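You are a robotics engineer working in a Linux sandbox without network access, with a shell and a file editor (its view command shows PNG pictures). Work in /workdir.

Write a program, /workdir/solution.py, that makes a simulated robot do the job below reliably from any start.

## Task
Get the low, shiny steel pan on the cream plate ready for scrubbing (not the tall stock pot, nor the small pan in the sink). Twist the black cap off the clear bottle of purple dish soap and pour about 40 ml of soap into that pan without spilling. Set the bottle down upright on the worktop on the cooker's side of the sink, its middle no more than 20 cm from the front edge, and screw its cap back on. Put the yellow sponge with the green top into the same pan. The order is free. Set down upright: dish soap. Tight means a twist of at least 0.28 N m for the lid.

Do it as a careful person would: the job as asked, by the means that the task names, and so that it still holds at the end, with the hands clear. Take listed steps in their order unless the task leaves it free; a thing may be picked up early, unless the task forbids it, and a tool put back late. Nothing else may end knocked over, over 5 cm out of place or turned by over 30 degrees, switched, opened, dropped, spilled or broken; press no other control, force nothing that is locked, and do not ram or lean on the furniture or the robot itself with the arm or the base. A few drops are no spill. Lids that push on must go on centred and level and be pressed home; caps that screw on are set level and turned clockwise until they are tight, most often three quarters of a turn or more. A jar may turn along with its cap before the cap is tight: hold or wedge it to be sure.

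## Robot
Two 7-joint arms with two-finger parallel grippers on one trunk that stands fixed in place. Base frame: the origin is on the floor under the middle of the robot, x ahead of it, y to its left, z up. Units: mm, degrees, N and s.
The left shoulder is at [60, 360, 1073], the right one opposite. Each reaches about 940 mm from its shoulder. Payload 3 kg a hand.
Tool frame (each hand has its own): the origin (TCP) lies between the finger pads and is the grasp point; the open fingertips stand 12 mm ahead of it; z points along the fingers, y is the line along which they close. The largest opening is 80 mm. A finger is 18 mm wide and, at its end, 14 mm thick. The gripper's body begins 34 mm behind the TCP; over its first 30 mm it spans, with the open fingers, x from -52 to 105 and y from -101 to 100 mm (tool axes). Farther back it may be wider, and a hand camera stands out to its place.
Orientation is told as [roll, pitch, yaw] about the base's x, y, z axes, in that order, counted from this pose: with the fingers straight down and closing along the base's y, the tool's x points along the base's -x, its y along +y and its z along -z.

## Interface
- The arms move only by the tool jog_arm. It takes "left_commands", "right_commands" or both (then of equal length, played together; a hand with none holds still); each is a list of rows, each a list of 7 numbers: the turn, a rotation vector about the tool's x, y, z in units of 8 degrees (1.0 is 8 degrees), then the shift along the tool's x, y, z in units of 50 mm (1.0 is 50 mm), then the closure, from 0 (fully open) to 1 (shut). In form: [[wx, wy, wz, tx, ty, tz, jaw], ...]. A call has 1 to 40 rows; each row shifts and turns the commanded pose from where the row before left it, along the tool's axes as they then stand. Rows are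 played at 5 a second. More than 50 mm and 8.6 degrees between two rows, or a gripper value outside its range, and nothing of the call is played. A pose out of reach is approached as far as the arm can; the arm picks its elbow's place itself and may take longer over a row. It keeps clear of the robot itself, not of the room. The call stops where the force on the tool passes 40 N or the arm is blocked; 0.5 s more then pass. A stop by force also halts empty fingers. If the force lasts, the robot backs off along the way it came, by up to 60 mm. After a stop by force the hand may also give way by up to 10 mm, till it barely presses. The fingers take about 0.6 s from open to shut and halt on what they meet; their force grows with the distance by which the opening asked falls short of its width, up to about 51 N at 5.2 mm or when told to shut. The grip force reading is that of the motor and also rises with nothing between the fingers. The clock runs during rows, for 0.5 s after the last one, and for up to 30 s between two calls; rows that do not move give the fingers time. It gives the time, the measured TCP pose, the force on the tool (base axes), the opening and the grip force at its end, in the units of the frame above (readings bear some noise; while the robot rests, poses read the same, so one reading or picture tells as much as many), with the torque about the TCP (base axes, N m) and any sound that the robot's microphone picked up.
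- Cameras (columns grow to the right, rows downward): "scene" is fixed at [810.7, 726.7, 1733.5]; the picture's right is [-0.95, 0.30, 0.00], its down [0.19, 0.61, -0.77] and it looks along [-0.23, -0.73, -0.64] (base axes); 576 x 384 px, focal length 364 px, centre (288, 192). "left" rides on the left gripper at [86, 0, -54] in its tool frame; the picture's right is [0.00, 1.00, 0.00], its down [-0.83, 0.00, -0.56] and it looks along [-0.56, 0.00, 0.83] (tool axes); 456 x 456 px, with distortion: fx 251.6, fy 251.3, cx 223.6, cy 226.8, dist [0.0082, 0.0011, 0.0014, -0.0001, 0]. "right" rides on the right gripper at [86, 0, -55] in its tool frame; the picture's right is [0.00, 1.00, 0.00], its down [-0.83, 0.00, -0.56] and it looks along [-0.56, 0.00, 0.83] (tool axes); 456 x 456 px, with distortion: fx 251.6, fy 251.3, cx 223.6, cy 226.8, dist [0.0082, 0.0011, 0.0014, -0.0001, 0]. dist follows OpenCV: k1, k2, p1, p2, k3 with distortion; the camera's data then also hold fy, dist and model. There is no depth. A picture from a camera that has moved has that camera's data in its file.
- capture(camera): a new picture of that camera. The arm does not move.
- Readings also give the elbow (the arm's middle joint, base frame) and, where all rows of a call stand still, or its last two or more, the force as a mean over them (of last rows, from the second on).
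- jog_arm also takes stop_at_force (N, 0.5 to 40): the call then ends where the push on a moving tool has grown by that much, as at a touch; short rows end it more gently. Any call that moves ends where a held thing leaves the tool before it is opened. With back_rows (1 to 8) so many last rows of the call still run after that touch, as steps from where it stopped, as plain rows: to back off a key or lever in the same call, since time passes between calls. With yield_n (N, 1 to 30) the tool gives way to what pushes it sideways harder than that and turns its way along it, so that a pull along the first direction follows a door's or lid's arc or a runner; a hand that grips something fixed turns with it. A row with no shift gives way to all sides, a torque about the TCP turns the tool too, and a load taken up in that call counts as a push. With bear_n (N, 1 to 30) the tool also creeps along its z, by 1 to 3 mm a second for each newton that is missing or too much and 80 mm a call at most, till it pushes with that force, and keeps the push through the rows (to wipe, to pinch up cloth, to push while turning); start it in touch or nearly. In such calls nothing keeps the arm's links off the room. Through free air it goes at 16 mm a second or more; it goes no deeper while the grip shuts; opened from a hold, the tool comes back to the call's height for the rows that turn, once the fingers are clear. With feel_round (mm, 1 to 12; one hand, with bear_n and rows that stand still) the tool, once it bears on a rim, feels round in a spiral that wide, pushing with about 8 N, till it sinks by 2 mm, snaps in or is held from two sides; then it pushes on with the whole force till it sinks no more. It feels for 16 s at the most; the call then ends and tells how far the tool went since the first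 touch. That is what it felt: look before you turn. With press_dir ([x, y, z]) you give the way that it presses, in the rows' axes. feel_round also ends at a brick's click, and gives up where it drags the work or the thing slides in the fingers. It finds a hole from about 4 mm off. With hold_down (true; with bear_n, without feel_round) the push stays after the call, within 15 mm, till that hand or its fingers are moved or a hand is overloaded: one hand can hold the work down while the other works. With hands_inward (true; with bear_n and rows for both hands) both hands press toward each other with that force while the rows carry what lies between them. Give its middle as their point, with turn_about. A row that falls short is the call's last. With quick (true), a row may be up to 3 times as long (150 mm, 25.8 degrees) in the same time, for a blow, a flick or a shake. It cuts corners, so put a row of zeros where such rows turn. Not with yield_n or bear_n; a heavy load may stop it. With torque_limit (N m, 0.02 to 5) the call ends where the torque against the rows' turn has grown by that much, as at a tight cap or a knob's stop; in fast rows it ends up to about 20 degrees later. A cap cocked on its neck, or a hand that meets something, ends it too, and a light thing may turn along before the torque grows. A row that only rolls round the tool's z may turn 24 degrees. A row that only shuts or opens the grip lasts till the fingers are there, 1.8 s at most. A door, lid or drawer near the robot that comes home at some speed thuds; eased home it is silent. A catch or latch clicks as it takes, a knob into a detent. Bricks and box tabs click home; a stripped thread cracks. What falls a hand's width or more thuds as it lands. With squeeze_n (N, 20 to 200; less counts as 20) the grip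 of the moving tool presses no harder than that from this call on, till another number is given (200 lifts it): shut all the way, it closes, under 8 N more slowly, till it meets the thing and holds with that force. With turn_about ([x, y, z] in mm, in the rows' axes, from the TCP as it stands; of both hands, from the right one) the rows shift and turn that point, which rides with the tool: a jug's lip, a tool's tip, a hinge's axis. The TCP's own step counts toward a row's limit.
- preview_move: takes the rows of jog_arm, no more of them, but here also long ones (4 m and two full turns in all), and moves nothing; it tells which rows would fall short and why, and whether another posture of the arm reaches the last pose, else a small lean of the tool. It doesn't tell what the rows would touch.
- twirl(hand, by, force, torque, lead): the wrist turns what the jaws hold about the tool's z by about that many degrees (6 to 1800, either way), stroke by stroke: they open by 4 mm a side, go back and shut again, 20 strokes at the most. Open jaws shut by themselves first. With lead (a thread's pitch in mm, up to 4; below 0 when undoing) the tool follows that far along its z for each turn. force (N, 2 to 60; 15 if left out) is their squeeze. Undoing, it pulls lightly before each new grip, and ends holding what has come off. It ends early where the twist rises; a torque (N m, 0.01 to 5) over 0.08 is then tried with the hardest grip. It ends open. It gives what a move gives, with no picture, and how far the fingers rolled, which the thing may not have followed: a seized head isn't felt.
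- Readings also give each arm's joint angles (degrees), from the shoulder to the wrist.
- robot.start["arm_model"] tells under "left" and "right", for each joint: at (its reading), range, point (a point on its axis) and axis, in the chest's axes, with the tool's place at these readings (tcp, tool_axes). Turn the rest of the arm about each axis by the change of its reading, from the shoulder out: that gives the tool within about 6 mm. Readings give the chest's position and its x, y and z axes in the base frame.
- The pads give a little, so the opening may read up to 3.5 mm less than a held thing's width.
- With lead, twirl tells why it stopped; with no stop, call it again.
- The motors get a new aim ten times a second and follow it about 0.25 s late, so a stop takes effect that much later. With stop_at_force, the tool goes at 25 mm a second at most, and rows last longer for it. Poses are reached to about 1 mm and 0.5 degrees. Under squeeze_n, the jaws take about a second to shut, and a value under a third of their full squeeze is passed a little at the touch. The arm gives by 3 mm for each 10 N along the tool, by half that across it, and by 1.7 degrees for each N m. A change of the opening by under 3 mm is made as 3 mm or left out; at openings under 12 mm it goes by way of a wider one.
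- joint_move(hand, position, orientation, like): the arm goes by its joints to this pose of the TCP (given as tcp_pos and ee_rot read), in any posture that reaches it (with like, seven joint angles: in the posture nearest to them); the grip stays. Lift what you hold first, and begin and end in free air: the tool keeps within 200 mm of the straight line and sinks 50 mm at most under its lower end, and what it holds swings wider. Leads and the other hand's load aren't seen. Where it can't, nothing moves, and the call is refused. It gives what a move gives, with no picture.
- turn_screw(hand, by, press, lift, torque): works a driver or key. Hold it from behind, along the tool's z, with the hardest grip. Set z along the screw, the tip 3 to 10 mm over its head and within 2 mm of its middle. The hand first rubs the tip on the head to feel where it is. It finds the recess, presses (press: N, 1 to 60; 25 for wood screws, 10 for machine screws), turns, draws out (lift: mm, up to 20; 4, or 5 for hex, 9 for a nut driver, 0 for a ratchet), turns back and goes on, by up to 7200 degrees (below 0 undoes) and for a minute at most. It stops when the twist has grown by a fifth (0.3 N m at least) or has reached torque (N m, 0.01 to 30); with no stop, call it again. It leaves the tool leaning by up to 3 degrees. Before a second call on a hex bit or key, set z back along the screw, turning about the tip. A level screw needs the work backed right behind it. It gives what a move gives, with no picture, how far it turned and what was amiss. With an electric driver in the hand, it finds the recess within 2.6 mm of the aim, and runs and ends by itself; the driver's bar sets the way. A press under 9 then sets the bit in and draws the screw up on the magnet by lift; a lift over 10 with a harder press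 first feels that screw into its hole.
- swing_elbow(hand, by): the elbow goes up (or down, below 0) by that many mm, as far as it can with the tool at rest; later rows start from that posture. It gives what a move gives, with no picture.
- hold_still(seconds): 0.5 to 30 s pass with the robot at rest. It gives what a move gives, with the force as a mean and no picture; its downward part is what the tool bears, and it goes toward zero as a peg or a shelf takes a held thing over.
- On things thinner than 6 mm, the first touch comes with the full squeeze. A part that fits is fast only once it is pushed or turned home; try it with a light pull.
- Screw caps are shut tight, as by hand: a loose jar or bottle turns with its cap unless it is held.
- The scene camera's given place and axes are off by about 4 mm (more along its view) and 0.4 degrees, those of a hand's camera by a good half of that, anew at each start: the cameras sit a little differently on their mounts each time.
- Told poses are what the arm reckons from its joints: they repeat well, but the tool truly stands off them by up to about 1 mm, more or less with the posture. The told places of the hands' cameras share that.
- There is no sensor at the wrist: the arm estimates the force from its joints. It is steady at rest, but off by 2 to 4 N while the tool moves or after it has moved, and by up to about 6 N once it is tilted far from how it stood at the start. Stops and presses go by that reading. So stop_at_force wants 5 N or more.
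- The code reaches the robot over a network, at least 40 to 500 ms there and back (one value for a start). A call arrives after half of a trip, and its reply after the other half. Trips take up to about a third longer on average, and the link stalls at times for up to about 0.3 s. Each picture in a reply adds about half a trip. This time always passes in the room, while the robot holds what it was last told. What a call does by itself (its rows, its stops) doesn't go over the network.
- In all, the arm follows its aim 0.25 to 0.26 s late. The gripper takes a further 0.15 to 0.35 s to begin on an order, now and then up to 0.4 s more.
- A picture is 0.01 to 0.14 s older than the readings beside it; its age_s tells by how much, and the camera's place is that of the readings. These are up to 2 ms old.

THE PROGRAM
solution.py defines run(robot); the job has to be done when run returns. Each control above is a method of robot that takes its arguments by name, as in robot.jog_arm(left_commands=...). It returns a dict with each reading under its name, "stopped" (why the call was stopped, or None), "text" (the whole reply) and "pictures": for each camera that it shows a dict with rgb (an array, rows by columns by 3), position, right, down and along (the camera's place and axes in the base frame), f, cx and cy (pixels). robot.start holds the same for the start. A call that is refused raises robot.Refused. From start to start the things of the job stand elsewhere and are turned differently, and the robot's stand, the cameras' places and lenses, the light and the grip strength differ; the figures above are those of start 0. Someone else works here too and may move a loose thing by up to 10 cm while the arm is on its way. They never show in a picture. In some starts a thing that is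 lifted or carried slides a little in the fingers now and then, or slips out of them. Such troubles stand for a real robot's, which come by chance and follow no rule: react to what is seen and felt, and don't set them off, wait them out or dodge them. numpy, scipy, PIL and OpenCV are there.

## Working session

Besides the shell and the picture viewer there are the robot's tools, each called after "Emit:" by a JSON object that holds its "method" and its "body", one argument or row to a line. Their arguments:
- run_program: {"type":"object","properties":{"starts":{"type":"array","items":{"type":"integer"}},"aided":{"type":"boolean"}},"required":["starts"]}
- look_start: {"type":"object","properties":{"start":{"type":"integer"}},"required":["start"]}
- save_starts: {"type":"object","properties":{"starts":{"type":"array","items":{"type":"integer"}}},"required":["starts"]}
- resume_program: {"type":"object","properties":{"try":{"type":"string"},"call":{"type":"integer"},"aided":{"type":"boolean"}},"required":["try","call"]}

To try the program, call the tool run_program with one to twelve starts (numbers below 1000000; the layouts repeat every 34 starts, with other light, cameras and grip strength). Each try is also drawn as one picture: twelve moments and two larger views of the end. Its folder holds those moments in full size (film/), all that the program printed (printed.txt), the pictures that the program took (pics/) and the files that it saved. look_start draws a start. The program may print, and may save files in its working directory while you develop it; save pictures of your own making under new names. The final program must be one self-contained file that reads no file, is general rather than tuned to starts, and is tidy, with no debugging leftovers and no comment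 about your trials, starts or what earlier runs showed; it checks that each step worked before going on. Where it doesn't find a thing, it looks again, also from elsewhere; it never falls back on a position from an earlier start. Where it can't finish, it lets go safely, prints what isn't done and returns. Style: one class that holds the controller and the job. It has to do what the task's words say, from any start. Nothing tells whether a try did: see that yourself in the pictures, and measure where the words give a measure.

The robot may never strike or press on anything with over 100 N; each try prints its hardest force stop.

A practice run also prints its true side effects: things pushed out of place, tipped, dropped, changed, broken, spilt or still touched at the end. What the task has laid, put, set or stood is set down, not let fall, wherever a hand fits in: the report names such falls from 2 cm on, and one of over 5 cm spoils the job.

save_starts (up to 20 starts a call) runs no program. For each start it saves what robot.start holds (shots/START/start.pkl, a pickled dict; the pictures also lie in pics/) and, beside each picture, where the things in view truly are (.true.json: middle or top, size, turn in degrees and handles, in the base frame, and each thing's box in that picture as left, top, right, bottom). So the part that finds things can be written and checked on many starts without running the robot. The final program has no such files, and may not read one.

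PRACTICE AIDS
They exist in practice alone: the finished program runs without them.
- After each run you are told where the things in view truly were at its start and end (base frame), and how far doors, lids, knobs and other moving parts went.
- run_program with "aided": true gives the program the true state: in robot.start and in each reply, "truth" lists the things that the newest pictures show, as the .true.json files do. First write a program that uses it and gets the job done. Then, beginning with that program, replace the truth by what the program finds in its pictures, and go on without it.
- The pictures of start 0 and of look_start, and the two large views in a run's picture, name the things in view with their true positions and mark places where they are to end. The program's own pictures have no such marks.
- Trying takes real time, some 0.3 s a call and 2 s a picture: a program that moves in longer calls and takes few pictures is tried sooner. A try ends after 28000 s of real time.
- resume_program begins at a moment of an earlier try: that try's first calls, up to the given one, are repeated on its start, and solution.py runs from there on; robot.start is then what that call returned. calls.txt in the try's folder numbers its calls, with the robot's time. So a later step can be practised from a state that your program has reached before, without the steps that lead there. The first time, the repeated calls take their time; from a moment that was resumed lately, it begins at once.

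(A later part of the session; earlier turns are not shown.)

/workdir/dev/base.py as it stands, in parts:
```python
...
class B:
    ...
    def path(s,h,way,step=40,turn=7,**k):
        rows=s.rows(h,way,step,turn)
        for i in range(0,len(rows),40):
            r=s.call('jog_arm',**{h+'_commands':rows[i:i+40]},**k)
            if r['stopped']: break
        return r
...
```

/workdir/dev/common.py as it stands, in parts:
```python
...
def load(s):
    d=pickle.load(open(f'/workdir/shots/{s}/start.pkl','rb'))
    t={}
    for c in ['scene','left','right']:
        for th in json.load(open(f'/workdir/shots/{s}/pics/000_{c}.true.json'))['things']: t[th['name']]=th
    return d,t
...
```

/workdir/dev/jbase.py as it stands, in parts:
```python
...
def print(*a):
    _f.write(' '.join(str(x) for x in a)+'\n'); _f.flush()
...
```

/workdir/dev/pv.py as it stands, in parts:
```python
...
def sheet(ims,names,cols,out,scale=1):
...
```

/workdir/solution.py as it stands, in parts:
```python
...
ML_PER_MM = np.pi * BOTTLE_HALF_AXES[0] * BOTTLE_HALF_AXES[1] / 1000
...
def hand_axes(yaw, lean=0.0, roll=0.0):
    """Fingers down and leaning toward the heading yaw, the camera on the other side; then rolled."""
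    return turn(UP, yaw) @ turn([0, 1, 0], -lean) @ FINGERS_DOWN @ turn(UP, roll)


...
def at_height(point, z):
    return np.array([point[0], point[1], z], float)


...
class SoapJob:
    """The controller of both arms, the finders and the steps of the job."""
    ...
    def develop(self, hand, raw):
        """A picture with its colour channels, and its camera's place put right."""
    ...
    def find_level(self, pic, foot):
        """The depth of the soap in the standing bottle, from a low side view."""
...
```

View /workdir/runs/027_start10209/film.png

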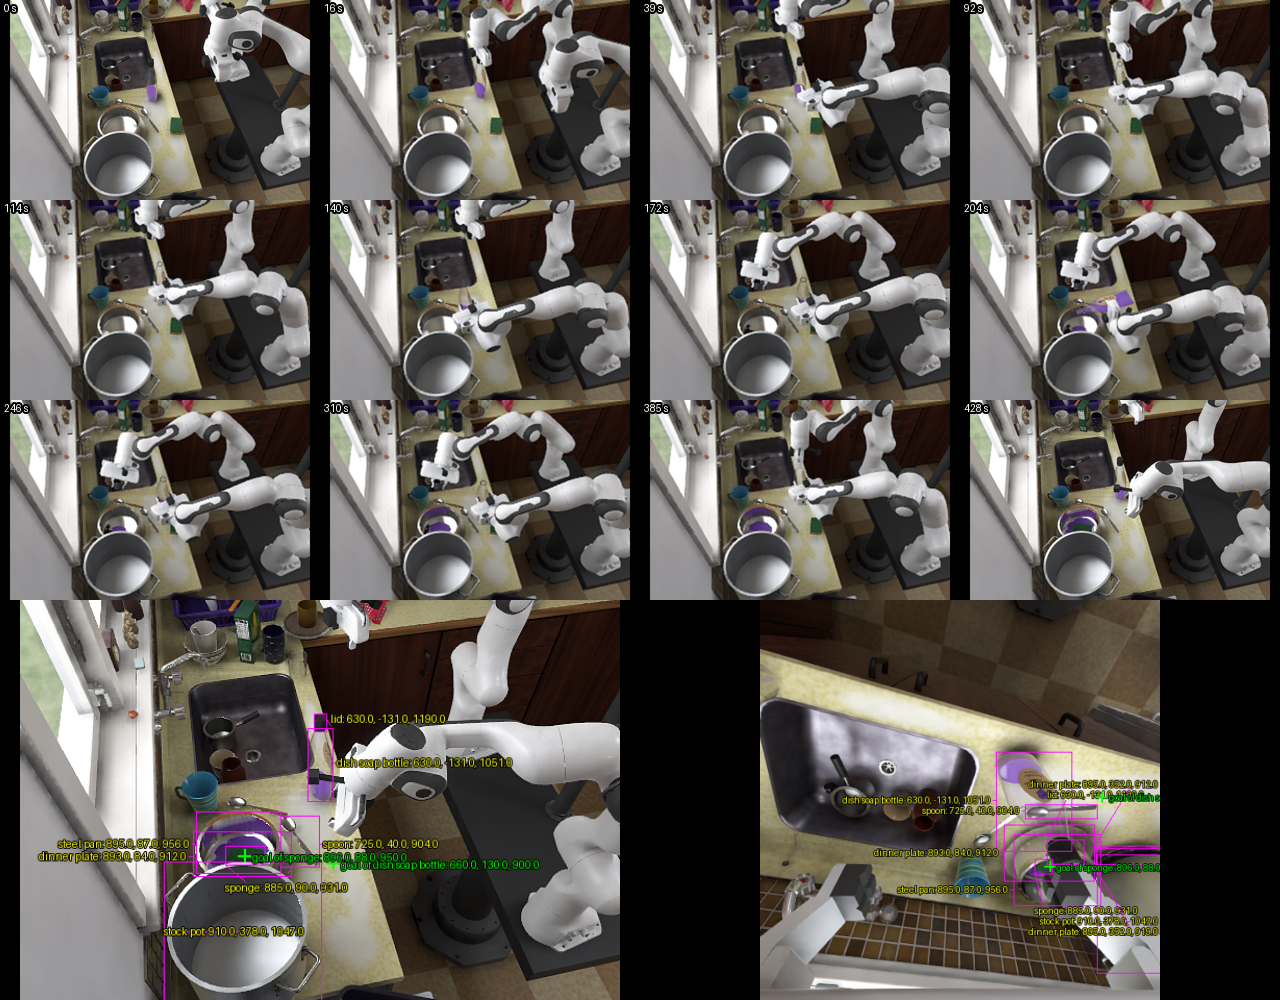

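```bash
cd /workdir; for d in runs/027_*; do echo $d $(ls $d/pics/*.png | wc -l) twirls $(grep -c twirl $d/calls.txt) $(cat $d/printed.txt); done; ls runs/027_start10209/film runs/027_start10209/pics | head -70; grep -v "jog_arm$\|capture$\|hold_still$" runs/027_start10209/calls.txt | cut -c1-200
```

```text
runs/027_start1020 37 twirls 2 Poured 40 ml.
runs/027_start10209 47 twirls 2 Poured 39 ml.
runs/027_start2041 37 twirls 2 Poured 40 ml.
runs/027_start3062 38 twirls 2 Poured 43 ml.
runs/027_start4083 41 twirls 2 Poured 42 ml.
runs/027_start5104 37 twirls 2 Poured 40 ml.
runs/027_start6125 33 twirls 2 Poured 39 ml.
runs/027_start7146 40 twirls 2 Poured 40 ml.
runs/027_start8167 32 twirls 2 Poured 42 ml.
runs/027_start9188 33 twirls 2 Poured 41 ml.
runs/027_start10209/film:
00_0s.png
01_16s.png
02_39s.png
03_92s.png
04_114s.png
05_140s.png
06_172s.png
07_204s.png
08_246s.png
09_310s.png
10_385s.png
11_428s.png

runs/027_start10209/pics:
000_left.json
000_left.png
000_right.json
000_right.png
000_scene.json
000_scene.png
005_right.json
005_right.png
007_right.json
007_right.png
019_right.json
019_right.png
021_right.json
021_right.png
024_right.json
024_right.png
031_right.json
031_right.png
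037_right.json
037_right.png
046_right.json
046_right.png
054_right.json
054_right.png
057_right.json
057_right.png
067_right.json
067_right.png
069_right.json
069_right.png
081_right.json
081_right.png
083_right.json
083_right.png
093_right.json
093_right.png
095_right.json
095_right.png
098_right.json
098_right.png
102_right.json
102_right.png
105_right.json
105_right.png
109_right.json
109_right.png
112_right.json
112_right.png
115_right.json
115_right.png
119_right.json
119_right.png
129_right.json
129_right.png
132_right.json
21 38.6 s joint_move
33 84.5 s twirl
173 385.2 s twirl
183 401.4 s joint_move
```

```bash
cd /workdir; cat > dev/verify.py <<'E'
import sys,glob,json,re
import numpy as np,cv2
sys.path.insert(0,'/workdir')
from solution import *
class R: start={'right_ee_rot':[0,0,0],'right_tcp_pos':[0,0,0]}
job=SoapJob(R());job.mount_error['right']=np.zeros(3)
rows=[]
for d in sorted(glob.glob(f'/workdir/runs/{sys.argv[1]}_*')):
    lv=[];tiles=[];dips=[];left=[]
    for f in sorted(glob.glob(d+'/pics/*.json')):
        if '000_' in f or 'true' in f: continue
        c=json.load(open(f));im=cv2.imread(f[:-5]+'.png');c['rgb']=im[...,::-1]
        if 'left' in f: left.append(im);continue
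        z=c['position'][2]
        if z<1030:
            pic=job.develop('right',c)
            ax=hand_axes(75,45);foot=at_height(pic['position']-ax@[86,0,-55]-[-25,-150,118],900)
            lv.append(job.find_level(pic,foot));tiles.append(im)
        elif z<1230: dips.append(im)
    print(d[-10:],np.round([l or -1 for l in lv],1),'ml',round((lv[0]-lv[-1])*ML_PER_MM,1),open(d+'/printed.txt').read().strip())
    t=[tiles[0],tiles[-1],dips[-1],left[-1]]
    rows.append(np.hstack([cv2.resize(x,(228,228),interpolation=cv2.INTER_AREA) for x in t]))
if len(rows)%2: rows.append(0*rows[0])
h=len(rows)//2
cv2.imwrite('/workdir/dev/sheet.png',np.hstack([np.vstack(rows[:h]),np.vstack(rows[h:])]))
E
cat runs/027_start10209/pics/024_right.json; python dev/verify.py 027
```

```text
{"position": [579.8, -376.6, 996.3], "right": [-0.9672, 0.2539, -0.0038], "down": [0.0434, 0.18, 0.9827], "along": [0.2502, 0.9503, -0.1851], "f": 251.6, "cx": 223.6, "cy": 226.8, "fy": 251.3, "dist": [0.0082, 0.0011, 0.0014, -0.0001, 0], "model": "radial", "age_s": 0.026}_start1020 [42.2 42.6 33.6] ml 38.9 Poured 40 ml.
start10209 [48.9 48.7 48.8 45.7 41.6 40.3] ml 38.8 Poured 39 ml.
_start2041 [57.2 50.6 48.5] ml 39.6 Poured 40 ml.
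_start3062 [51.  43.4 41.5] ml 43.0 Poured 43 ml.
_start4083 [40.4 40.5 39.8 30.9] ml 42.9 Poured 42 ml.
_start5104 [44.1 38.1 35.1] ml 40.7 Poured 40 ml.
_start6125 [45.7 37.3] ml 38.2 Poured 39 ml.
_start7146 [55.3 55.3 47.9 46.7] ml 39.1 Poured 40 ml.
_start8167 [55.7 46.3] ml 42.5 Poured 42 ml.
_start9188 [57.3 48.7] ml 39.4 Poured 41 ml.
```

View /workdir/dev/sheet.png

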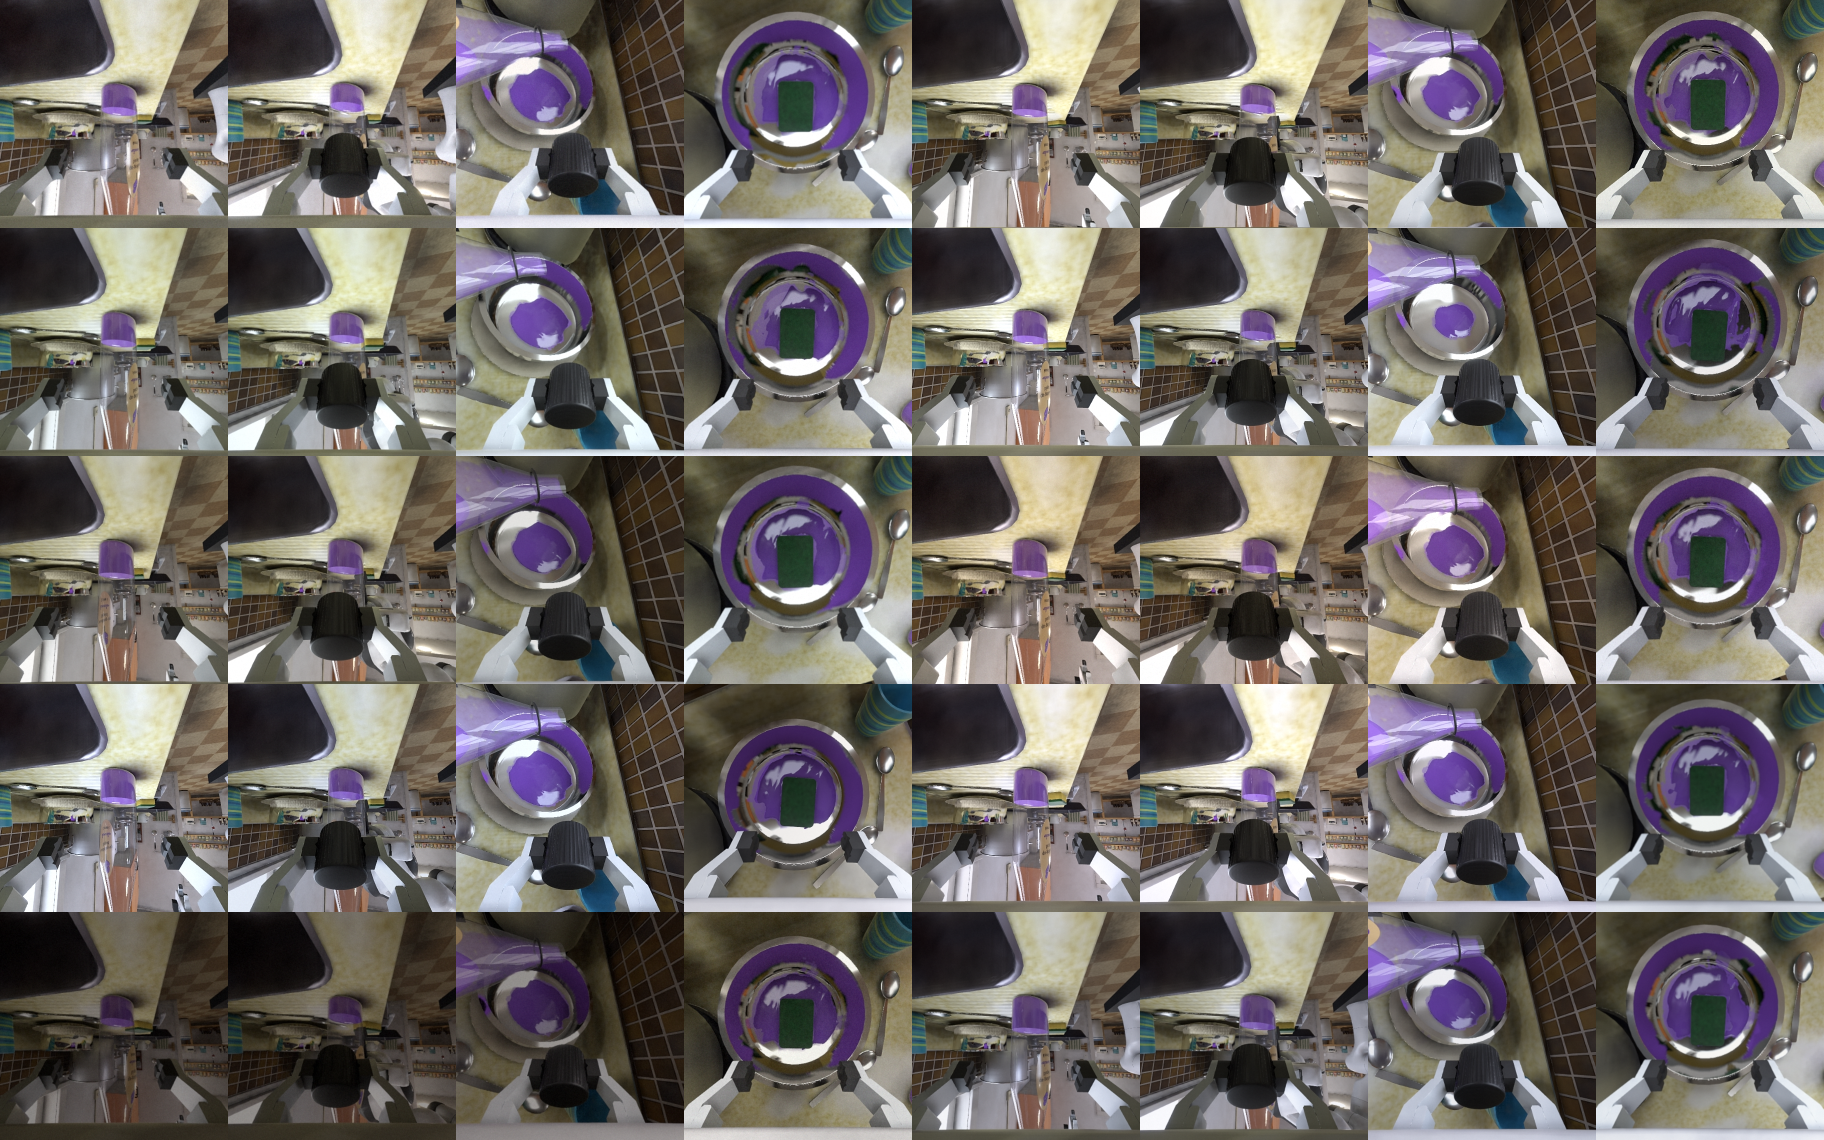

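Emit:
{"method": "run_program", "body": {
  "starts": [11230,12251,13272,14293,15314,16335,17356,18377,19398,20419,21440,22461]
}}

```text
start 11230: the program ran to its end; ended at 281 s after 125 calls; force stops 0; side effects: sponge was let fall 2 cm into its place; picture: runs/028_start11230/film.png
truly, at the start (base frame, mm): dish soap bottle middle [580.0, -130.0, 1051.0], turned -90.0 degrees; steel pan middle [795.0, 87.0, 956.0], turned -90.0 degrees; sink bench top [560.0, 130.0, 900.0], turned -90.0 degrees; sponge middle [495.0, 186.0, 916.0]; lid middle [580.0, -130.0, 1189.0], turned -90.0 degrees
truly, at the end (base frame, mm): dish soap bottle middle [538.0, -137.0, 1051.0], turned -77.0 degrees; steel pan middle [795.0, 87.0, 956.0], turned -90.0 degrees; sink bench top [560.0, 130.0, 900.0], turned -90.0 degrees; sponge middle [782.0, 94.0, 931.0]; lid middle [538.0, -137.0, 1190.0], turned -169.0 degrees; spoon middle [625.0, 40.0, 904.0], turned -70.0 degrees; stock pot middle [810.0, 378.0, 1047.0], turned -46.0 degrees; dinner plate middle [793.0, 84.0, 912.0], turned -90.0 degrees; dinner plate middle [795.0, 352.0, 919.0], turned -90.0 degrees; dinner plate middle [795.0, 352.0, 912.0], turned -90.0 degrees
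truly, parts that move: cold tap turns from 0 (shut) to 90 (open) degrees: 0 at the start, 0 to 0 on the way, 0 at the end; tap spout turns from -70 (shut) to 70 (open) degrees: 22 at the start, 22 to 22 on the way, 22 at the end; sink window lock turns from 0 (shut) to 90 (open) degrees: 0 at the start, 0 to 0 on the way, 0 at the end
Poured 39 ml.

start 12251: the program ran to its end; ended at 342 s after 160 calls; force stops 0; side effects: none; picture: runs/028_start12251/film.png
truly, at the start (base frame, mm): dish soap bottle middle [626.0, -149.0, 1051.0], turned 86.0 degrees; steel pan middle [845.0, 87.0, 956.0], turned -90.0 degrees; sink bench top [610.0, 130.0, 900.0], turned -90.0 degrees; sponge middle [541.0, 224.0, 916.0]; lid middle [626.0, -149.0, 1189.0], turned 86.0 degrees
truly, at the end (base frame, mm): dish soap bottle middle [574.0, -136.0, 1051.0], turned 105.0 degrees; steel pan middle [845.0, 87.0, 956.0], turned -90.0 degrees; sink bench top [610.0, 130.0, 900.0], turned -90.0 degrees; sponge middle [835.0, 92.0, 931.0]; lid middle [574.0, -136.0, 1190.0], turned 21.0 degrees; spoon middle [675.0, 40.0, 904.0], turned -70.0 degrees; stock pot middle [860.0, 378.0, 1047.0], turned -46.0 degrees; dinner plate middle [843.0, 84.0, 912.0], turned -90.0 degrees; dinner plate middle [845.0, 352.0, 919.0], turned -90.0 degrees; dinner plate middle [845.0, 352.0, 912.0], turned -90.0 degrees
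truly, parts that move: cold tap turns from 0 (shut) to 90 (open) degrees: 0 at the start, 0 to 0 on the way, 0 at the end; tap spout turns from -70 (shut) to 70 (open) degrees: 22 at the start, 22 to 22 on the way, 22 at the end; sink window lock turns from 0 (shut) to 90 (open) degrees: 0 at the start, 0 to 0 on the way, 0 at the end
Poured 42 ml.

start 13272: the program ran to its end; ended at 301 s after 137 calls; force stops 0; side effects: none; picture: runs/028_start13272/film.png
truly, at the start (base frame, mm): dish soap bottle middle [630.0, -130.0, 1051.0], turned -90.0 degrees; steel pan middle [845.0, 87.0, 956.0], turned -90.0 degrees; sink bench top [610.0, 130.0, 900.0], turned -90.0 degrees; sponge middle [543.0, 218.0, 916.0]; lid middle [630.0, -130.0, 1189.0], turned -90.0 degrees
truly, at the end (base frame, mm): dish soap bottle middle [581.0, -135.0, 1051.0], turned -76.0 degrees; steel pan middle [845.0, 87.0, 956.0], turned -90.0 degrees; sink bench top [610.0, 130.0, 900.0], turned -90.0 degrees; sponge middle [831.0, 90.0, 930.0]; lid middle [581.0, -135.0, 1190.0], turned 109.0 degrees; spoon middle [675.0, 40.0, 904.0], turned -70.0 degrees; stock pot middle [860.0, 378.0, 1047.0], turned -46.0 degrees; dinner plate middle [843.0, 84.0, 912.0], turned -90.0 degrees; dinner plate middle [845.0, 352.0, 919.0], turned -90.0 degrees; dinner plate middle [845.0, 352.0, 912.0], turned -90.0 degrees
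truly, parts that move: cold tap turns from 0 (shut) to 90 (open) degrees: 0 at the start, 0 to 0 on the way, 0 at the end; tap spout turns from -70 (shut) to 70 (open) degrees: 22 at the start, 22 to 22 on the way, 22 at the end; sink window lock turns from 0 (shut) to 90 (open) degrees: 0 at the start, 0 to 0 on the way, 0 at the end
Poured 40 ml.

start 14293: the program ran to its end; ended at 303 s after 126 calls; force stops 0; side effects: none; picture: runs/028_start14293/film.png
truly, at the start (base frame, mm): dish soap bottle middle [580.0, -180.0, 1051.0], turned -90.0 degrees; steel pan middle [795.0, 37.0, 956.0], turned -90.0 degrees; sink bench top [560.0, 80.0, 900.0], turned -90.0 degrees; sponge middle [509.0, 291.0, 916.0]; lid middle [580.0, -180.0, 1189.0], turned -90.0 degrees
truly, at the end (base frame, mm): dish soap bottle middle [537.0, -186.0, 1051.0], turned -71.0 degrees; steel pan middle [795.0, 37.0, 956.0], turned -90.0 degrees; sink bench top [560.0, 80.0, 900.0], turned -90.0 degrees; sponge middle [784.0, 42.0, 931.0]; lid middle [537.0, -186.0, 1190.0], turned -155.0 degrees; spoon middle [625.0, -10.0, 904.0], turned -70.0 degrees; stock pot middle [810.0, 328.0, 1047.0], turned -46.0 degrees; dinner plate middle [793.0, 34.0, 912.0], turned -90.0 degrees; dinner plate middle [795.0, 302.0, 919.0], turned -90.0 degrees; dinner plate middle [795.0, 302.0, 912.0], turned -90.0 degrees
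truly, parts that move: cold tap turns from 0 (shut) to 90 (open) degrees: 0 at the start, 0 to 0 on the way, 0 at the end
Poured 41 ml.

start 15314: the program ran to its end; ended at 263 s after 123 calls; force stops 0; side effects: sponge was let fall 2 cm into its place; picture: runs/028_start15314/film.png
truly, at the start (base frame, mm): dish soap bottle middle [561.0, -146.0, 1051.0], turned -140.0 degrees; steel pan middle [795.0, 87.0, 956.0], turned -90.0 degrees; sink bench top [560.0, 130.0, 900.0], turned -90.0 degrees; sponge middle [512.0, 72.0, 916.0]; lid middle [561.0, -146.0, 1189.0], turned -140.0 degrees
truly, at the end (base frame, mm): dish soap bottle middle [541.0, -135.0, 1051.0], turned -76.0 degrees; steel pan middle [795.0, 87.0, 956.0], turned -90.0 degrees; sink bench top [560.0, 130.0, 900.0], turned -90.0 degrees; sponge middle [783.0, 88.0, 930.0]; lid middle [541.0, -135.0, 1190.0], turned -169.0 degrees; spoon middle [625.0, 40.0, 904.0], turned -70.0 degrees; stock pot middle [810.0, 378.0, 1047.0], turned -46.0 degrees; dinner plate middle [793.0, 84.0, 912.0], turned -90.0 degrees; dinner plate middle [795.0, 352.0, 919.0], turned -90.0 degrees; dinner plate middle [795.0, 352.0, 912.0], turned -90.0 degrees
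truly, parts that move: cold tap turns from 0 (shut) to 90 (open) degrees: 0 at the start, 0 to 0 on the way, 0 at the end; tap spout turns from -70 (shut) to 70 (open) degrees: 22 at the start, 22 to 22 on the way, 22 at the end; sink window lock turns from 0 (shut) to 90 (open) degrees: 0 at the start, 0 to 0 on the way, 0 at the end
Poured 40 ml.

start 16335: the program ran to its end; ended at 282 s after 122 calls; force stops 0; side effects: sponge was let fall 2 cm into its place; picture: runs/028_start16335/film.png
truly, at the start (base frame, mm): dish soap bottle middle [580.0, -180.0, 1051.0], turned -90.0 degrees; steel pan middle [795.0, 37.0, 956.0], turned -90.0 degrees; sink bench top [560.0, 80.0, 900.0], turned -90.0 degrees; sponge middle [510.0, 260.0, 916.0]; lid middle [580.0, -180.0, 1189.0], turned -90.0 degrees
truly, at the end (base frame, mm): dish soap bottle middle [538.0, -185.0, 1051.0], turned -76.0 degrees; steel pan middle [795.0, 37.0, 956.0], turned -90.0 degrees; sink bench top [560.0, 80.0, 900.0], turned -90.0 degrees; sponge middle [780.0, 43.0, 930.0]; lid middle [538.0, -185.0, 1189.0], turned -166.0 degrees; spoon middle [625.0, -10.0, 904.0], turned -70.0 degrees; stock pot middle [810.0, 328.0, 1047.0], turned -46.0 degrees; dinner plate middle [793.0, 34.0, 912.0], turned -90.0 degrees; dinner plate middle [795.0, 302.0, 919.0], turned -90.0 degrees; dinner plate middle [795.0, 302.0, 912.0], turned -90.0 degrees
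truly, parts that move: cold tap turns from 0 (shut) to 90 (open) degrees: 0 at the start, 0 to 0 on the way, 0 at the end; tap spout turns from -70 (shut) to 70 (open) degrees: 22 at the start, 22 to 22 on the way, 22 at the end; sink window lock turns from 0 (shut) to 90 (open) degrees: 0 at the start, 0 to 0 on the way, 0 at the end
Poured 37 ml.

start 17356: the program ran to its end; ended at 277 s after 132 calls; force stops 0; side effects: sponge was let fall 2 cm into its place; picture: runs/028_start17356/film.png
truly, at the start (base frame, mm): dish soap bottle middle [630.0, -230.0, 1051.0], turned -90.0 degrees; steel pan middle [845.0, -13.0, 956.0], turned -90.0 degrees; sink bench top [610.0, 30.0, 900.0], turned -90.0 degrees; sponge middle [546.0, 290.0, 916.0]; lid middle [630.0, -230.0, 1189.0], turned -90.0 degrees
truly, at the end (base frame, mm): dish soap bottle middle [586.0, -238.0, 1051.0], turned -74.0 degrees; steel pan middle [845.0, -13.0, 956.0], turned -90.0 degrees; sink bench top [610.0, 30.0, 900.0], turned -90.0 degrees; sponge middle [836.0, -10.0, 931.0]; lid middle [586.0, -238.0, 1190.0], turned -160.0 degrees; stock pot middle [860.0, 278.0, 1047.0], turned -46.0 degrees; spoon middle [675.0, -60.0, 904.0], turned -70.0 degrees; dinner plate middle [843.0, -16.0, 912.0], turned -90.0 degrees; dinner plate middle [845.0, 252.0, 919.0], turned -90.0 degrees; dinner plate middle [845.0, 252.0, 912.0], turned -90.0 degrees
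truly, parts that move: cold tap turns from 0 (shut) to 90 (open) degrees: 0 at the start, 0 to 0 on the way, 0 at the end; tap spout turns from -70 (shut) to 70 (open) degrees: 22 at the start, 22 to 22 on the way, 22 at the end; sink window lock turns from 0 (shut) to 90 (open) degrees: 0 at the start, 0 to 0 on the way, 0 at the end
Poured 39 ml.

start 18377: the program ran to its end; ended at 272 s after 123 calls; force stops 0; side effects: sponge was let fall 2 cm into its place; picture: runs/028_start18377/film.png
truly, at the start (base frame, mm): dish soap bottle middle [664.0, -257.0, 1051.0], turned 0.0 degrees; steel pan middle [895.0, -13.0, 956.0], turned -90.0 degrees; sink bench top [660.0, 30.0, 900.0], turned -90.0 degrees; sponge middle [588.0, 183.0, 916.0]; lid middle [664.0, -257.0, 1189.0], turned 0.0 degrees
truly, at the end (base frame, mm): dish soap bottle middle [634.0, -234.0, 1051.0], turned -77.0 degrees; steel pan middle [895.0, -13.0, 956.0], turned -90.0 degrees; sink bench top [660.0, 30.0, 900.0], turned -90.0 degrees; sponge middle [888.0, -10.0, 931.0]; lid middle [634.0, -234.0, 1190.0], turned -163.0 degrees; stock pot middle [910.0, 278.0, 1047.0], turned -46.0 degrees; spoon middle [725.0, -60.0, 904.0], turned -70.0 degrees; dinner plate middle [893.0, -16.0, 912.0], turned -90.0 degrees; dinner plate middle [895.0, 252.0, 919.0], turned -90.0 degrees; dinner plate middle [895.0, 252.0, 912.0], turned -90.0 degrees
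truly, parts that move: cold tap turns from 0 (shut) to 90 (open) degrees: 0 at the start, 0 to 0 on the way, 0 at the end; tap spout turns from -70 (shut) to 70 (open) degrees: 22 at the start, 22 to 22 on the way, 22 at the end; sink window lock turns from 0 (shut) to 90 (open) degrees: 0 at the start, 0 to 0 on the way, 0 at the end
Poured 41 ml.

start 19398: the program ran to its end; ended at 255 s after 117 calls; force stops 0; side effects: none; picture: runs/028_start19398/film.png
truly, at the start (base frame, mm): dish soap bottle middle [630.0, -130.0, 1051.0], turned -90.0 degrees; steel pan middle [845.0, 87.0, 956.0], turned -90.0 degrees; sink bench top [610.0, 130.0, 900.0], turned -90.0 degrees; sponge middle [548.0, 139.0, 916.0]; lid middle [630.0, -130.0, 1189.0], turned -90.0 degrees
truly, at the end (base frame, mm): dish soap bottle middle [583.0, -133.0, 1051.0], turned -74.0 degrees; steel pan middle [845.0, 87.0, 956.0], turned -90.0 degrees; sink bench top [610.0, 130.0, 900.0], turned -90.0 degrees; sponge middle [830.0, 91.0, 930.0]; lid middle [583.0, -133.0, 1190.0], turned -159.0 degrees; spoon middle [675.0, 40.0, 904.0], turned -70.0 degrees; stock pot middle [860.0, 378.0, 1047.0], turned -46.0 degrees; dinner plate middle [843.0, 84.0, 912.0], turned -90.0 degrees; dinner plate middle [845.0, 352.0, 919.0], turned -90.0 degrees; dinner plate middle [845.0, 352.0, 912.0], turned -90.0 degrees
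truly, parts that move: cold tap turns from 0 (shut) to 90 (open) degrees: 0 at the start, 0 to 0 on the way, 0 at the end
Poured 42 ml.

start 20419: the program ran to its end; ended at 287 s after 120 calls; force stops 0; side effects: sponge was let fall 2 cm into its place; picture: runs/028_start20419/film.png
truly, at the start (base frame, mm): dish soap bottle middle [580.0, -130.0, 1051.0], turned -90.0 degrees; steel pan middle [795.0, 87.0, 956.0], turned -90.0 degrees; sink bench top [560.0, 130.0, 900.0], turned -90.0 degrees; sponge middle [498.0, 174.0, 916.0]; lid middle [580.0, -130.0, 1189.0], turned -90.0 degrees
truly, at the end (base frame, mm): dish soap bottle middle [542.0, -135.0, 1051.0], turned -72.0 degrees; steel pan middle [795.0, 87.0, 956.0], turned -90.0 degrees; sink bench top [560.0, 130.0, 900.0], turned -90.0 degrees; sponge middle [781.0, 92.0, 930.0]; lid middle [542.0, -135.0, 1190.0], turned -159.0 degrees; spoon middle [625.0, 40.0, 904.0], turned -70.0 degrees; stock pot middle [810.0, 378.0, 1047.0], turned -46.0 degrees; dinner plate middle [793.0, 84.0, 912.0], turned -90.0 degrees; dinner plate middle [795.0, 352.0, 919.0], turned -90.0 degrees; dinner plate middle [795.0, 352.0, 912.0], turned -90.0 degrees
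truly, parts that move: cold tap turns from 0 (shut) to 90 (open) degrees: 0 at the start, 0 to 0 on the way, 0 at the end; sink window lock turns from 0 (shut) to 90 (open) degrees: 0 at the start, 0 to 0 on the way, 0 at the end; pot cupboard door turns from 0 (shut) to 100 (open) degrees: 0 at the start, 0 to 0 on the way, 0 at the end
Poured 38 ml.

start 21440: the program ran to its end; ended at 312 s after 125 calls; force stops 0; side effects: none; picture: runs/028_start21440/film.png
truly, at the start (base frame, mm): dish soap bottle middle [622.0, -272.0, 1051.0], turned 78.0 degrees; steel pan middle [845.0, -13.0, 956.0], turned -90.0 degrees; sink bench top [610.0, 30.0, 900.0], turned -90.0 degrees; sponge middle [534.0, 185.0, 916.0]; lid middle [622.0, -272.0, 1189.0], turned 78.0 degrees
truly, at the end (base frame, mm): dish soap bottle middle [584.0, -235.0, 1051.0], turned 102.0 degrees; steel pan middle [845.0, -13.0, 956.0], turned -90.0 degrees; sink bench top [610.0, 30.0, 900.0], turned -90.0 degrees; sponge middle [831.0, -6.0, 931.0]; lid middle [584.0, -235.0, 1189.0], turned 12.0 degrees; stock pot middle [860.0, 278.0, 1047.0], turned -46.0 degrees; spoon middle [675.0, -60.0, 904.0], turned -70.0 degrees; dinner plate middle [843.0, -16.0, 912.0], turned -90.0 degrees; dinner plate middle [845.0, 252.0, 919.0], turned -90.0 degrees; dinner plate middle [845.0, 252.0, 912.0], turned -90.0 degrees
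truly, parts that move: cold tap turns from 0 (shut) to 90 (open) degrees: 0 at the start, 0 to 0 on the way, 0 at the end
Poured 39 ml.

start 22461: the program ran to its end; ended at 272 s after 117 calls; force stops 0; side effects: none; picture: runs/028_start22461/film.png
truly, at the start (base frame, mm): dish soap bottle middle [630.0, -130.0, 1051.0], turned -90.0 degrees; steel pan middle [845.0, 87.0, 956.0], turned -90.0 degrees; sink bench top [610.0, 130.0, 900.0], turned -90.0 degrees; sponge middle [549.0, 43.0, 916.0]; lid middle [630.0, -130.0, 1189.0], turned -90.0 degrees
truly, at the end (base frame, mm): dish soap bottle middle [586.0, -134.0, 1051.0], turned -74.0 degrees; steel pan middle [845.0, 87.0, 956.0], turned -90.0 degrees; sink bench top [610.0, 130.0, 900.0], turned -90.0 degrees; sponge middle [833.0, 92.0, 931.0]; lid middle [586.0, -134.0, 1189.0], turned -164.0 degrees; spoon middle [675.0, 40.0, 904.0], turned -70.0 degrees; stock pot middle [860.0, 378.0, 1047.0], turned -46.0 degrees; dinner plate middle [843.0, 84.0, 912.0], turned -90.0 degrees; dinner plate middle [845.0, 352.0, 919.0], turned -90.0 degrees; dinner plate middle [845.0, 352.0, 912.0], turned -90.0 degrees
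truly, parts that move: cold tap turns from 0 (shut) to 90 (open) degrees: 0 at the start, 0 to 0 on the way, 0 at the end
Poured 38 ml.
```

```bash
cd /workdir; cp solution.py dev/final_v1.py; grep twirl runs/028_start13272/calls.txt runs/027_start1020/calls.txt; python dev/verify.py 028; cat > solution.py <<'E'
import re
def run(robot):
    def show(tag,r):
        T=[(t['name'][:4],t['centre'],t['yaw']) for t in r.get('truth') or [] if t['name'] in('lid','dish soap bottle')]
        print(tag,r['right_ee_rot'],r['right_wrist_torque'],r['right_opening'],r['stopped'],re.findall(r'fingers rolled.*|strokes.*',r['text']),T)
    show('start',robot.start)
    show('grip',robot.jog_arm(right_commands=[[0]*6+[1]]))
    for i in range(7):
        r=robot.jog_arm(right_commands=[[0,0,.25,0,0,0,1]]+[[0]*6+[1]]*2)
        show('turn',r)
        if abs(r['right_wrist_torque'][2])>0.5: break
E
```

```text
runs/028_start13272/calls.txt:44 103.1 s twirl
runs/028_start13272/calls.txt:112 257.2 s twirl
runs/027_start1020/calls.txt:33 94.6 s twirl
runs/027_start1020/calls.txt:121 312.1 s twirl
start11230 [43.  34.2] ml 39.8 Poured 39 ml.
start12251 [55.6 47.2 47.3 46.2] ml 42.5 Poured 42 ml.
start13272 [40.6 31.8] ml 40.0 Poured 40 ml.
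start14293 [41.8 33.1] ml 39.2 Poured 41 ml.
start15314 [42.7 33.9] ml 39.9 Poured 40 ml.
start16335 [50.4 42.4] ml 36.2 Poured 37 ml.
start17356 [45.3 36.4] ml 40.3 Poured 39 ml.
start18377 [45.7 36.9] ml 39.7 Poured 41 ml.
start19398 [53.1 43. ] ml 45.7 Poured 42 ml.
start20419 [51.6 43.5] ml 37.1 Poured 38 ml.
start21440 [56.8 49.3] ml 33.9 Poured 39 ml.
start22461 [50.9 42.9] ml 36.2 Poured 38 ml.
```

Emit:
{"method": "resume_program", "body": {
  "try": "028_start13272",
  "call": 112,
  "aided": true
}}

```text
start 13272: the program ran to its end; ended at 264 s after 5 calls; force stops 0; side effects: dish soap is still touched; dish soap/cap is still touched; picture: runs/029_start13272/film.png
truly, at the start (base frame, mm): dish soap bottle middle [630.0, -130.0, 1051.0], turned -90.0 degrees; steel pan middle [845.0, 87.0, 956.0], turned -90.0 degrees; sink bench top [610.0, 130.0, 900.0], turned -90.0 degrees; sponge middle [543.0, 218.0, 916.0]; lid middle [630.0, -130.0, 1189.0], turned -90.0 degrees
truly, at the end (base frame, mm): dish soap bottle middle [581.0, -135.0, 1052.0], turned -77.0 degrees; steel pan middle [845.0, 87.0, 956.0], turned -90.0 degrees; sink bench top [610.0, 130.0, 900.0], turned -90.0 degrees; sponge middle [543.0, 218.0, 916.0]; lid middle [581.0, -135.0, 1190.0], turned 102.0 degrees; spoon middle [675.0, 40.0, 904.0], turned -70.0 degrees; spoon middle [778.0, -100.0, 904.0], turned -28.0 degrees; dinner plate middle [843.0, 84.0, 912.0], turned -90.0 degrees; mug middle [941.0, -141.0, 953.0], turned -18.0 degrees; brown jar middle [835.0, -310.0, 815.0], turned -90.0 degrees
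truly, parts that move: cold tap turns from 0 (shut) to 90 (open) degrees: 0 at the start, 0 to 0 on the way, 0 at the end; tap spout turns from -70 (shut) to 70 (open) degrees: 22 at the start, 22 to 22 on the way, 22 at the end; sink window lock turns from 0 (shut) to 90 (open) degrees: 0 at the start, 0 to 0 on the way, 0 at the end
start [-0.1, -0.4, 72.8] [-0.31, 0.02, -0.23] 51.2 the twist at the wrist rose to the torque asked for ['fingers rolled: 350.0', 'strokes: 5'] [('dish', [582.0, -135.0, 1052.0], -76.0), ('lid', [582.0, -135.0, 1190.0], 109.0)]
grip [-0.1, -0.4, 72.8] [-0.28, 0.08, -0.23] 33.0 None [] [('dish', [582.0, -135.0, 1052.0], -76.0), ('lid', [582.0, -135.0, 1190.0], 109.0)]
turn [-0.1, -0.3, 71.7] [-0.06, 0.16, 0.31] 33.0 None [] [('dish', [581.0, -135.0, 1052.0], -76.0), ('lid', [581.0, -135.0, 1190.0], 108.0)]
turn [-0.1, -0.3, 69.7] [-0.19, -0.08, 0.35] 33.0 None [] [('dish', [581.0, -135.0, 1052.0], -76.0), ('lid', [581.0, -135.0, 1190.0], 106.0)]
turn [-0.1, -0.3, 67.8] [-0.12, 0.07, 0.33] 33.0 None [] [('dish', [581.0, -135.0, 1052.0], -76.0), ('lid', [581.0, -135.0, 1190.0], 104.0)]
turn [0.0, -0.3, 66.5] [-0.25, -0.09, 0.69] 33.0 None [] [('dish', [581.0, -135.0, 1052.0], -77.0), ('lid', [581.0, -135.0, 1190.0], 102.0)]
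```

Emit:
{"method": "resume_program", "body": {
  "try": "027_start1020",
  "call": 121,
  "aided": true
}}

```text
start 1020: the program ran to its end; ended at 317 s after 3 calls; force stops 0; side effects: dish soap is still touched; dish soap/cap is still touched; picture: runs/030_start1020/film.png
truly, at the start (base frame, mm): dish soap bottle middle [580.0, -180.0, 1051.0], turned -90.0 degrees; steel pan middle [795.0, 37.0, 956.0], turned -90.0 degrees; sink bench top [560.0, 80.0, 900.0], turned -90.0 degrees; sponge middle [503.0, 159.0, 916.0]; lid middle [580.0, -180.0, 1189.0], turned -90.0 degrees
truly, at the end (base frame, mm): dish soap bottle middle [537.0, -183.0, 1052.0], turned -76.0 degrees; steel pan middle [795.0, 37.0, 956.0], turned -90.0 degrees; sink bench top [560.0, 80.0, 900.0], turned -90.0 degrees; sponge middle [503.0, 159.0, 916.0]; lid middle [537.0, -183.0, 1190.0], turned -155.0 degrees; spoon middle [625.0, -10.0, 904.0], turned -70.0 degrees; spoon middle [728.0, -150.0, 904.0], turned -28.0 degrees; dinner plate middle [793.0, 34.0, 912.0], turned -90.0 degrees; mug middle [891.0, -191.0, 953.0], turned -18.0 degrees; brown jar middle [785.0, -360.0, 815.0], turned -90.0 degrees
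truly, parts that move: cold tap turns from 0 (shut) to 90 (open) degrees: 0 at the start, 0 to 0 on the way, 0 at the end; tap spout turns from -70 (shut) to 70 (open) degrees: 22 at the start, 22 to 22 on the way, 22 at the end; sink window lock turns from 0 (shut) to 90 (open) degrees: 0 at the start, 0 to 0 on the way, 0 at the end
start [0.1, -0.2, -17.2] [-0.09, -0.07, 0.1] 51.1 the twist at the wrist rose to the torque asked for ['fingers rolled: 222.0', 'strokes: 4'] [('dish', [538.0, -183.0, 1052.0], -75.0), ('lid', [537.0, -183.0, 1190.0], -153.0)]
grip [0.2, -0.2, -17.2] [-0.08, -0.05, 0.1] 32.9 None [] [('dish', [538.0, -183.0, 1052.0], -75.0), ('lid', [537.0, -183.0, 1190.0], -153.0)]
turn [0.1, -0.2, -18.4] [-0.25, 0.12, 0.5] 32.9 None [] [('dish', [537.0, -183.0, 1052.0], -76.0), ('lid', [537.0, -183.0, 1190.0], -154.0)]
turn [0.1, -0.2, -20.0] [-0.3, 0.22, 0.62] 32.9 None [] [('dish', [537.0, -183.0, 1052.0], -76.0), ('lid', [537.0, -183.0, 1190.0], -155.0)]
```

```bash
cd /workdir; cat > solution.py <<'E'
import re
def run(robot):
    def show(tag,r):
        T=[t['yaw'] for t in r.get('truth') or [] if t['name'] in('lid','dish soap bottle')]
        print(tag,r['right_ee_rot'][2],r['right_wrist_torque'][2],r['right_joint angles'][6],r['stopped'] or '',T)
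    show('start',robot.start)
    def steps(tag,s,n,j):
        for i in range(n): show(tag,robot.jog_arm(right_commands=[[0,0,s,0,0,0,j]]+[[0]*6+[j]]*2))
    steps('free cw',.25,3,.36)
    steps('free ccw',-.25,3,.36)
    show('grip',robot.jog_arm(right_commands=[[0]*6+[1]]))
    steps('undo',-.125,6,1)
    steps('undo',-.5,5,1)
E
```

```text
(no output)
```

Emit:
{"method": "resume_program", "body": {
  "try": "028_start13272",
  "call": 112,
  "aided": true
}}

```text
start 13272: the program ran to its end; ended at 280 s after 18 calls; force stops 0; side effects: dish soap is still touched; dish soap/cap is still touched; picture: runs/031_start13272/film.png
truly, at the start (base frame, mm): dish soap bottle middle [630.0, -130.0, 1051.0], turned -90.0 degrees; steel pan middle [845.0, 87.0, 956.0], turned -90.0 degrees; sink bench top [610.0, 130.0, 900.0], turned -90.0 degrees; sponge middle [543.0, 218.0, 916.0]; lid middle [630.0, -130.0, 1189.0], turned -90.0 degrees
truly, at the end (base frame, mm): dish soap bottle middle [582.0, -135.0, 1052.0], turned -76.0 degrees; steel pan middle [845.0, 87.0, 956.0], turned -90.0 degrees; sink bench top [610.0, 130.0, 900.0], turned -90.0 degrees; sponge middle [543.0, 218.0, 916.0]; lid middle [582.0, -135.0, 1190.0], turned 134.0 degrees; spoon middle [675.0, 40.0, 904.0], turned -70.0 degrees; spoon middle [778.0, -100.0, 904.0], turned -28.0 degrees; dinner plate middle [843.0, 84.0, 912.0], turned -90.0 degrees; mug middle [941.0, -141.0, 953.0], turned -18.0 degrees; brown jar middle [835.0, -310.0, 815.0], turned -90.0 degrees
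start 72.8 -0.23 -49.4 the twist at the wrist rose to the torque asked for [-76.0, 109.0]
free cw 71.0 -0.2 -47.5  [-76.0, 109.0]
free cw 69.1 -0.21 -45.7  [-76.0, 109.0]
free cw 66.7 -0.21 -43.2  [-76.0, 109.0]
free ccw 68.7 -0.16 -45.3  [-76.0, 109.0]
free ccw 70.9 -0.22 -47.5  [-76.0, 109.0]
free ccw 72.8 -0.24 -49.4  [-76.0, 109.0]
grip 72.8 -0.25 -49.4  [-76.0, 109.0]
undo 73.3 -0.45 -50.0  [-75.0, 109.0]
undo 73.9 -0.69 -50.6  [-75.0, 110.0]
undo 75.0 -0.7 -51.6  [-75.0, 111.0]
undo 76.1 -0.71 -52.8  [-75.0, 112.0]
undo 76.8 -0.64 -53.5  [-75.0, 113.0]
undo 78.0 -0.61 -54.7  [-75.0, 114.0]
undo 82.3 -0.56 -59.0  [-75.0, 118.0]
undo 86.3 -0.41 -63.0  [-75.0, 122.0]
undo 90.5 -0.32 -67.2  [-75.0, 126.0]
undo 94.7 -0.25 -71.4  [-75.0, 130.0]
undo 98.8 -0.18 -75.4  [-76.0, 134.0]
```

Emit:
{"method": "resume_program", "body": {
  "try": "027_start1020",
  "call": 121,
  "aided": true
}}

```text
start 1020: the program ran to its end; ended at 340 s after 18 calls; force stops 0; side effects: dish soap is still touched; dish soap/cap is still touched; picture: runs/032_start1020/film.png
truly, at the start (base frame, mm): dish soap bottle middle [580.0, -180.0, 1051.0], turned -90.0 degrees; steel pan middle [795.0, 37.0, 956.0], turned -90.0 degrees; sink bench top [560.0, 80.0, 900.0], turned -90.0 degrees; sponge middle [503.0, 159.0, 916.0]; lid middle [580.0, -180.0, 1189.0], turned -90.0 degrees
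truly, at the end (base frame, mm): dish soap bottle middle [538.0, -183.0, 1052.0], turned -75.0 degrees; steel pan middle [795.0, 37.0, 956.0], turned -90.0 degrees; sink bench top [560.0, 80.0, 900.0], turned -90.0 degrees; sponge middle [503.0, 159.0, 916.0]; lid middle [537.0, -183.0, 1190.0], turned -127.0 degrees; spoon middle [625.0, -10.0, 904.0], turned -70.0 degrees; spoon middle [728.0, -150.0, 904.0], turned -28.0 degrees; dinner plate middle [793.0, 34.0, 912.0], turned -90.0 degrees; mug middle [891.0, -191.0, 953.0], turned -18.0 degrees; brown jar middle [785.0, -360.0, 815.0], turned -90.0 degrees
start -17.2 0.1 36.0 the twist at the wrist rose to the torque asked for [-75.0, -153.0]
free cw -19.1 -0.01 37.8  [-75.0, -153.0]
free cw -20.9 -0.03 39.7  [-75.0, -153.0]
free cw -23.3 0.04 42.0  [-75.0, -153.0]
free ccw -21.4 0.13 40.2  [-75.0, -153.0]
free ccw -19.0 0.11 37.8  [-75.0, -153.0]
free ccw -17.2 0.07 36.0  [-75.0, -153.0]
grip -17.2 0.07 36.0  [-75.0, -153.0]
undo -16.7 -0.17 35.4  [-75.0, -152.0]
undo -16.0 -0.38 34.8  [-74.0, -152.0]
undo -14.9 -0.38 33.6  [-74.0, -150.0]
undo -14.2 -0.41 32.9  [-74.0, -150.0]
undo -12.9 -0.33 31.6  [-74.0, -148.0]
undo -12.1 -0.41 30.8  [-74.0, -148.0]
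undo -7.6 -0.17 26.4  [-75.0, -143.0]
undo -3.6 -0.14 22.4  [-75.0, -139.0]
undo 0.4 -0.09 18.4  [-75.0, -135.0]
undo 4.7 0.05 14.2  [-75.0, -131.0]
undo 8.7 0.04 10.2  [-75.0, -127.0]
```

```bash
cd /workdir; cp dev/final_v1.py solution.py; cmp solution.py runs/028_start22461/solution.py && echo same
```

```text
same
```

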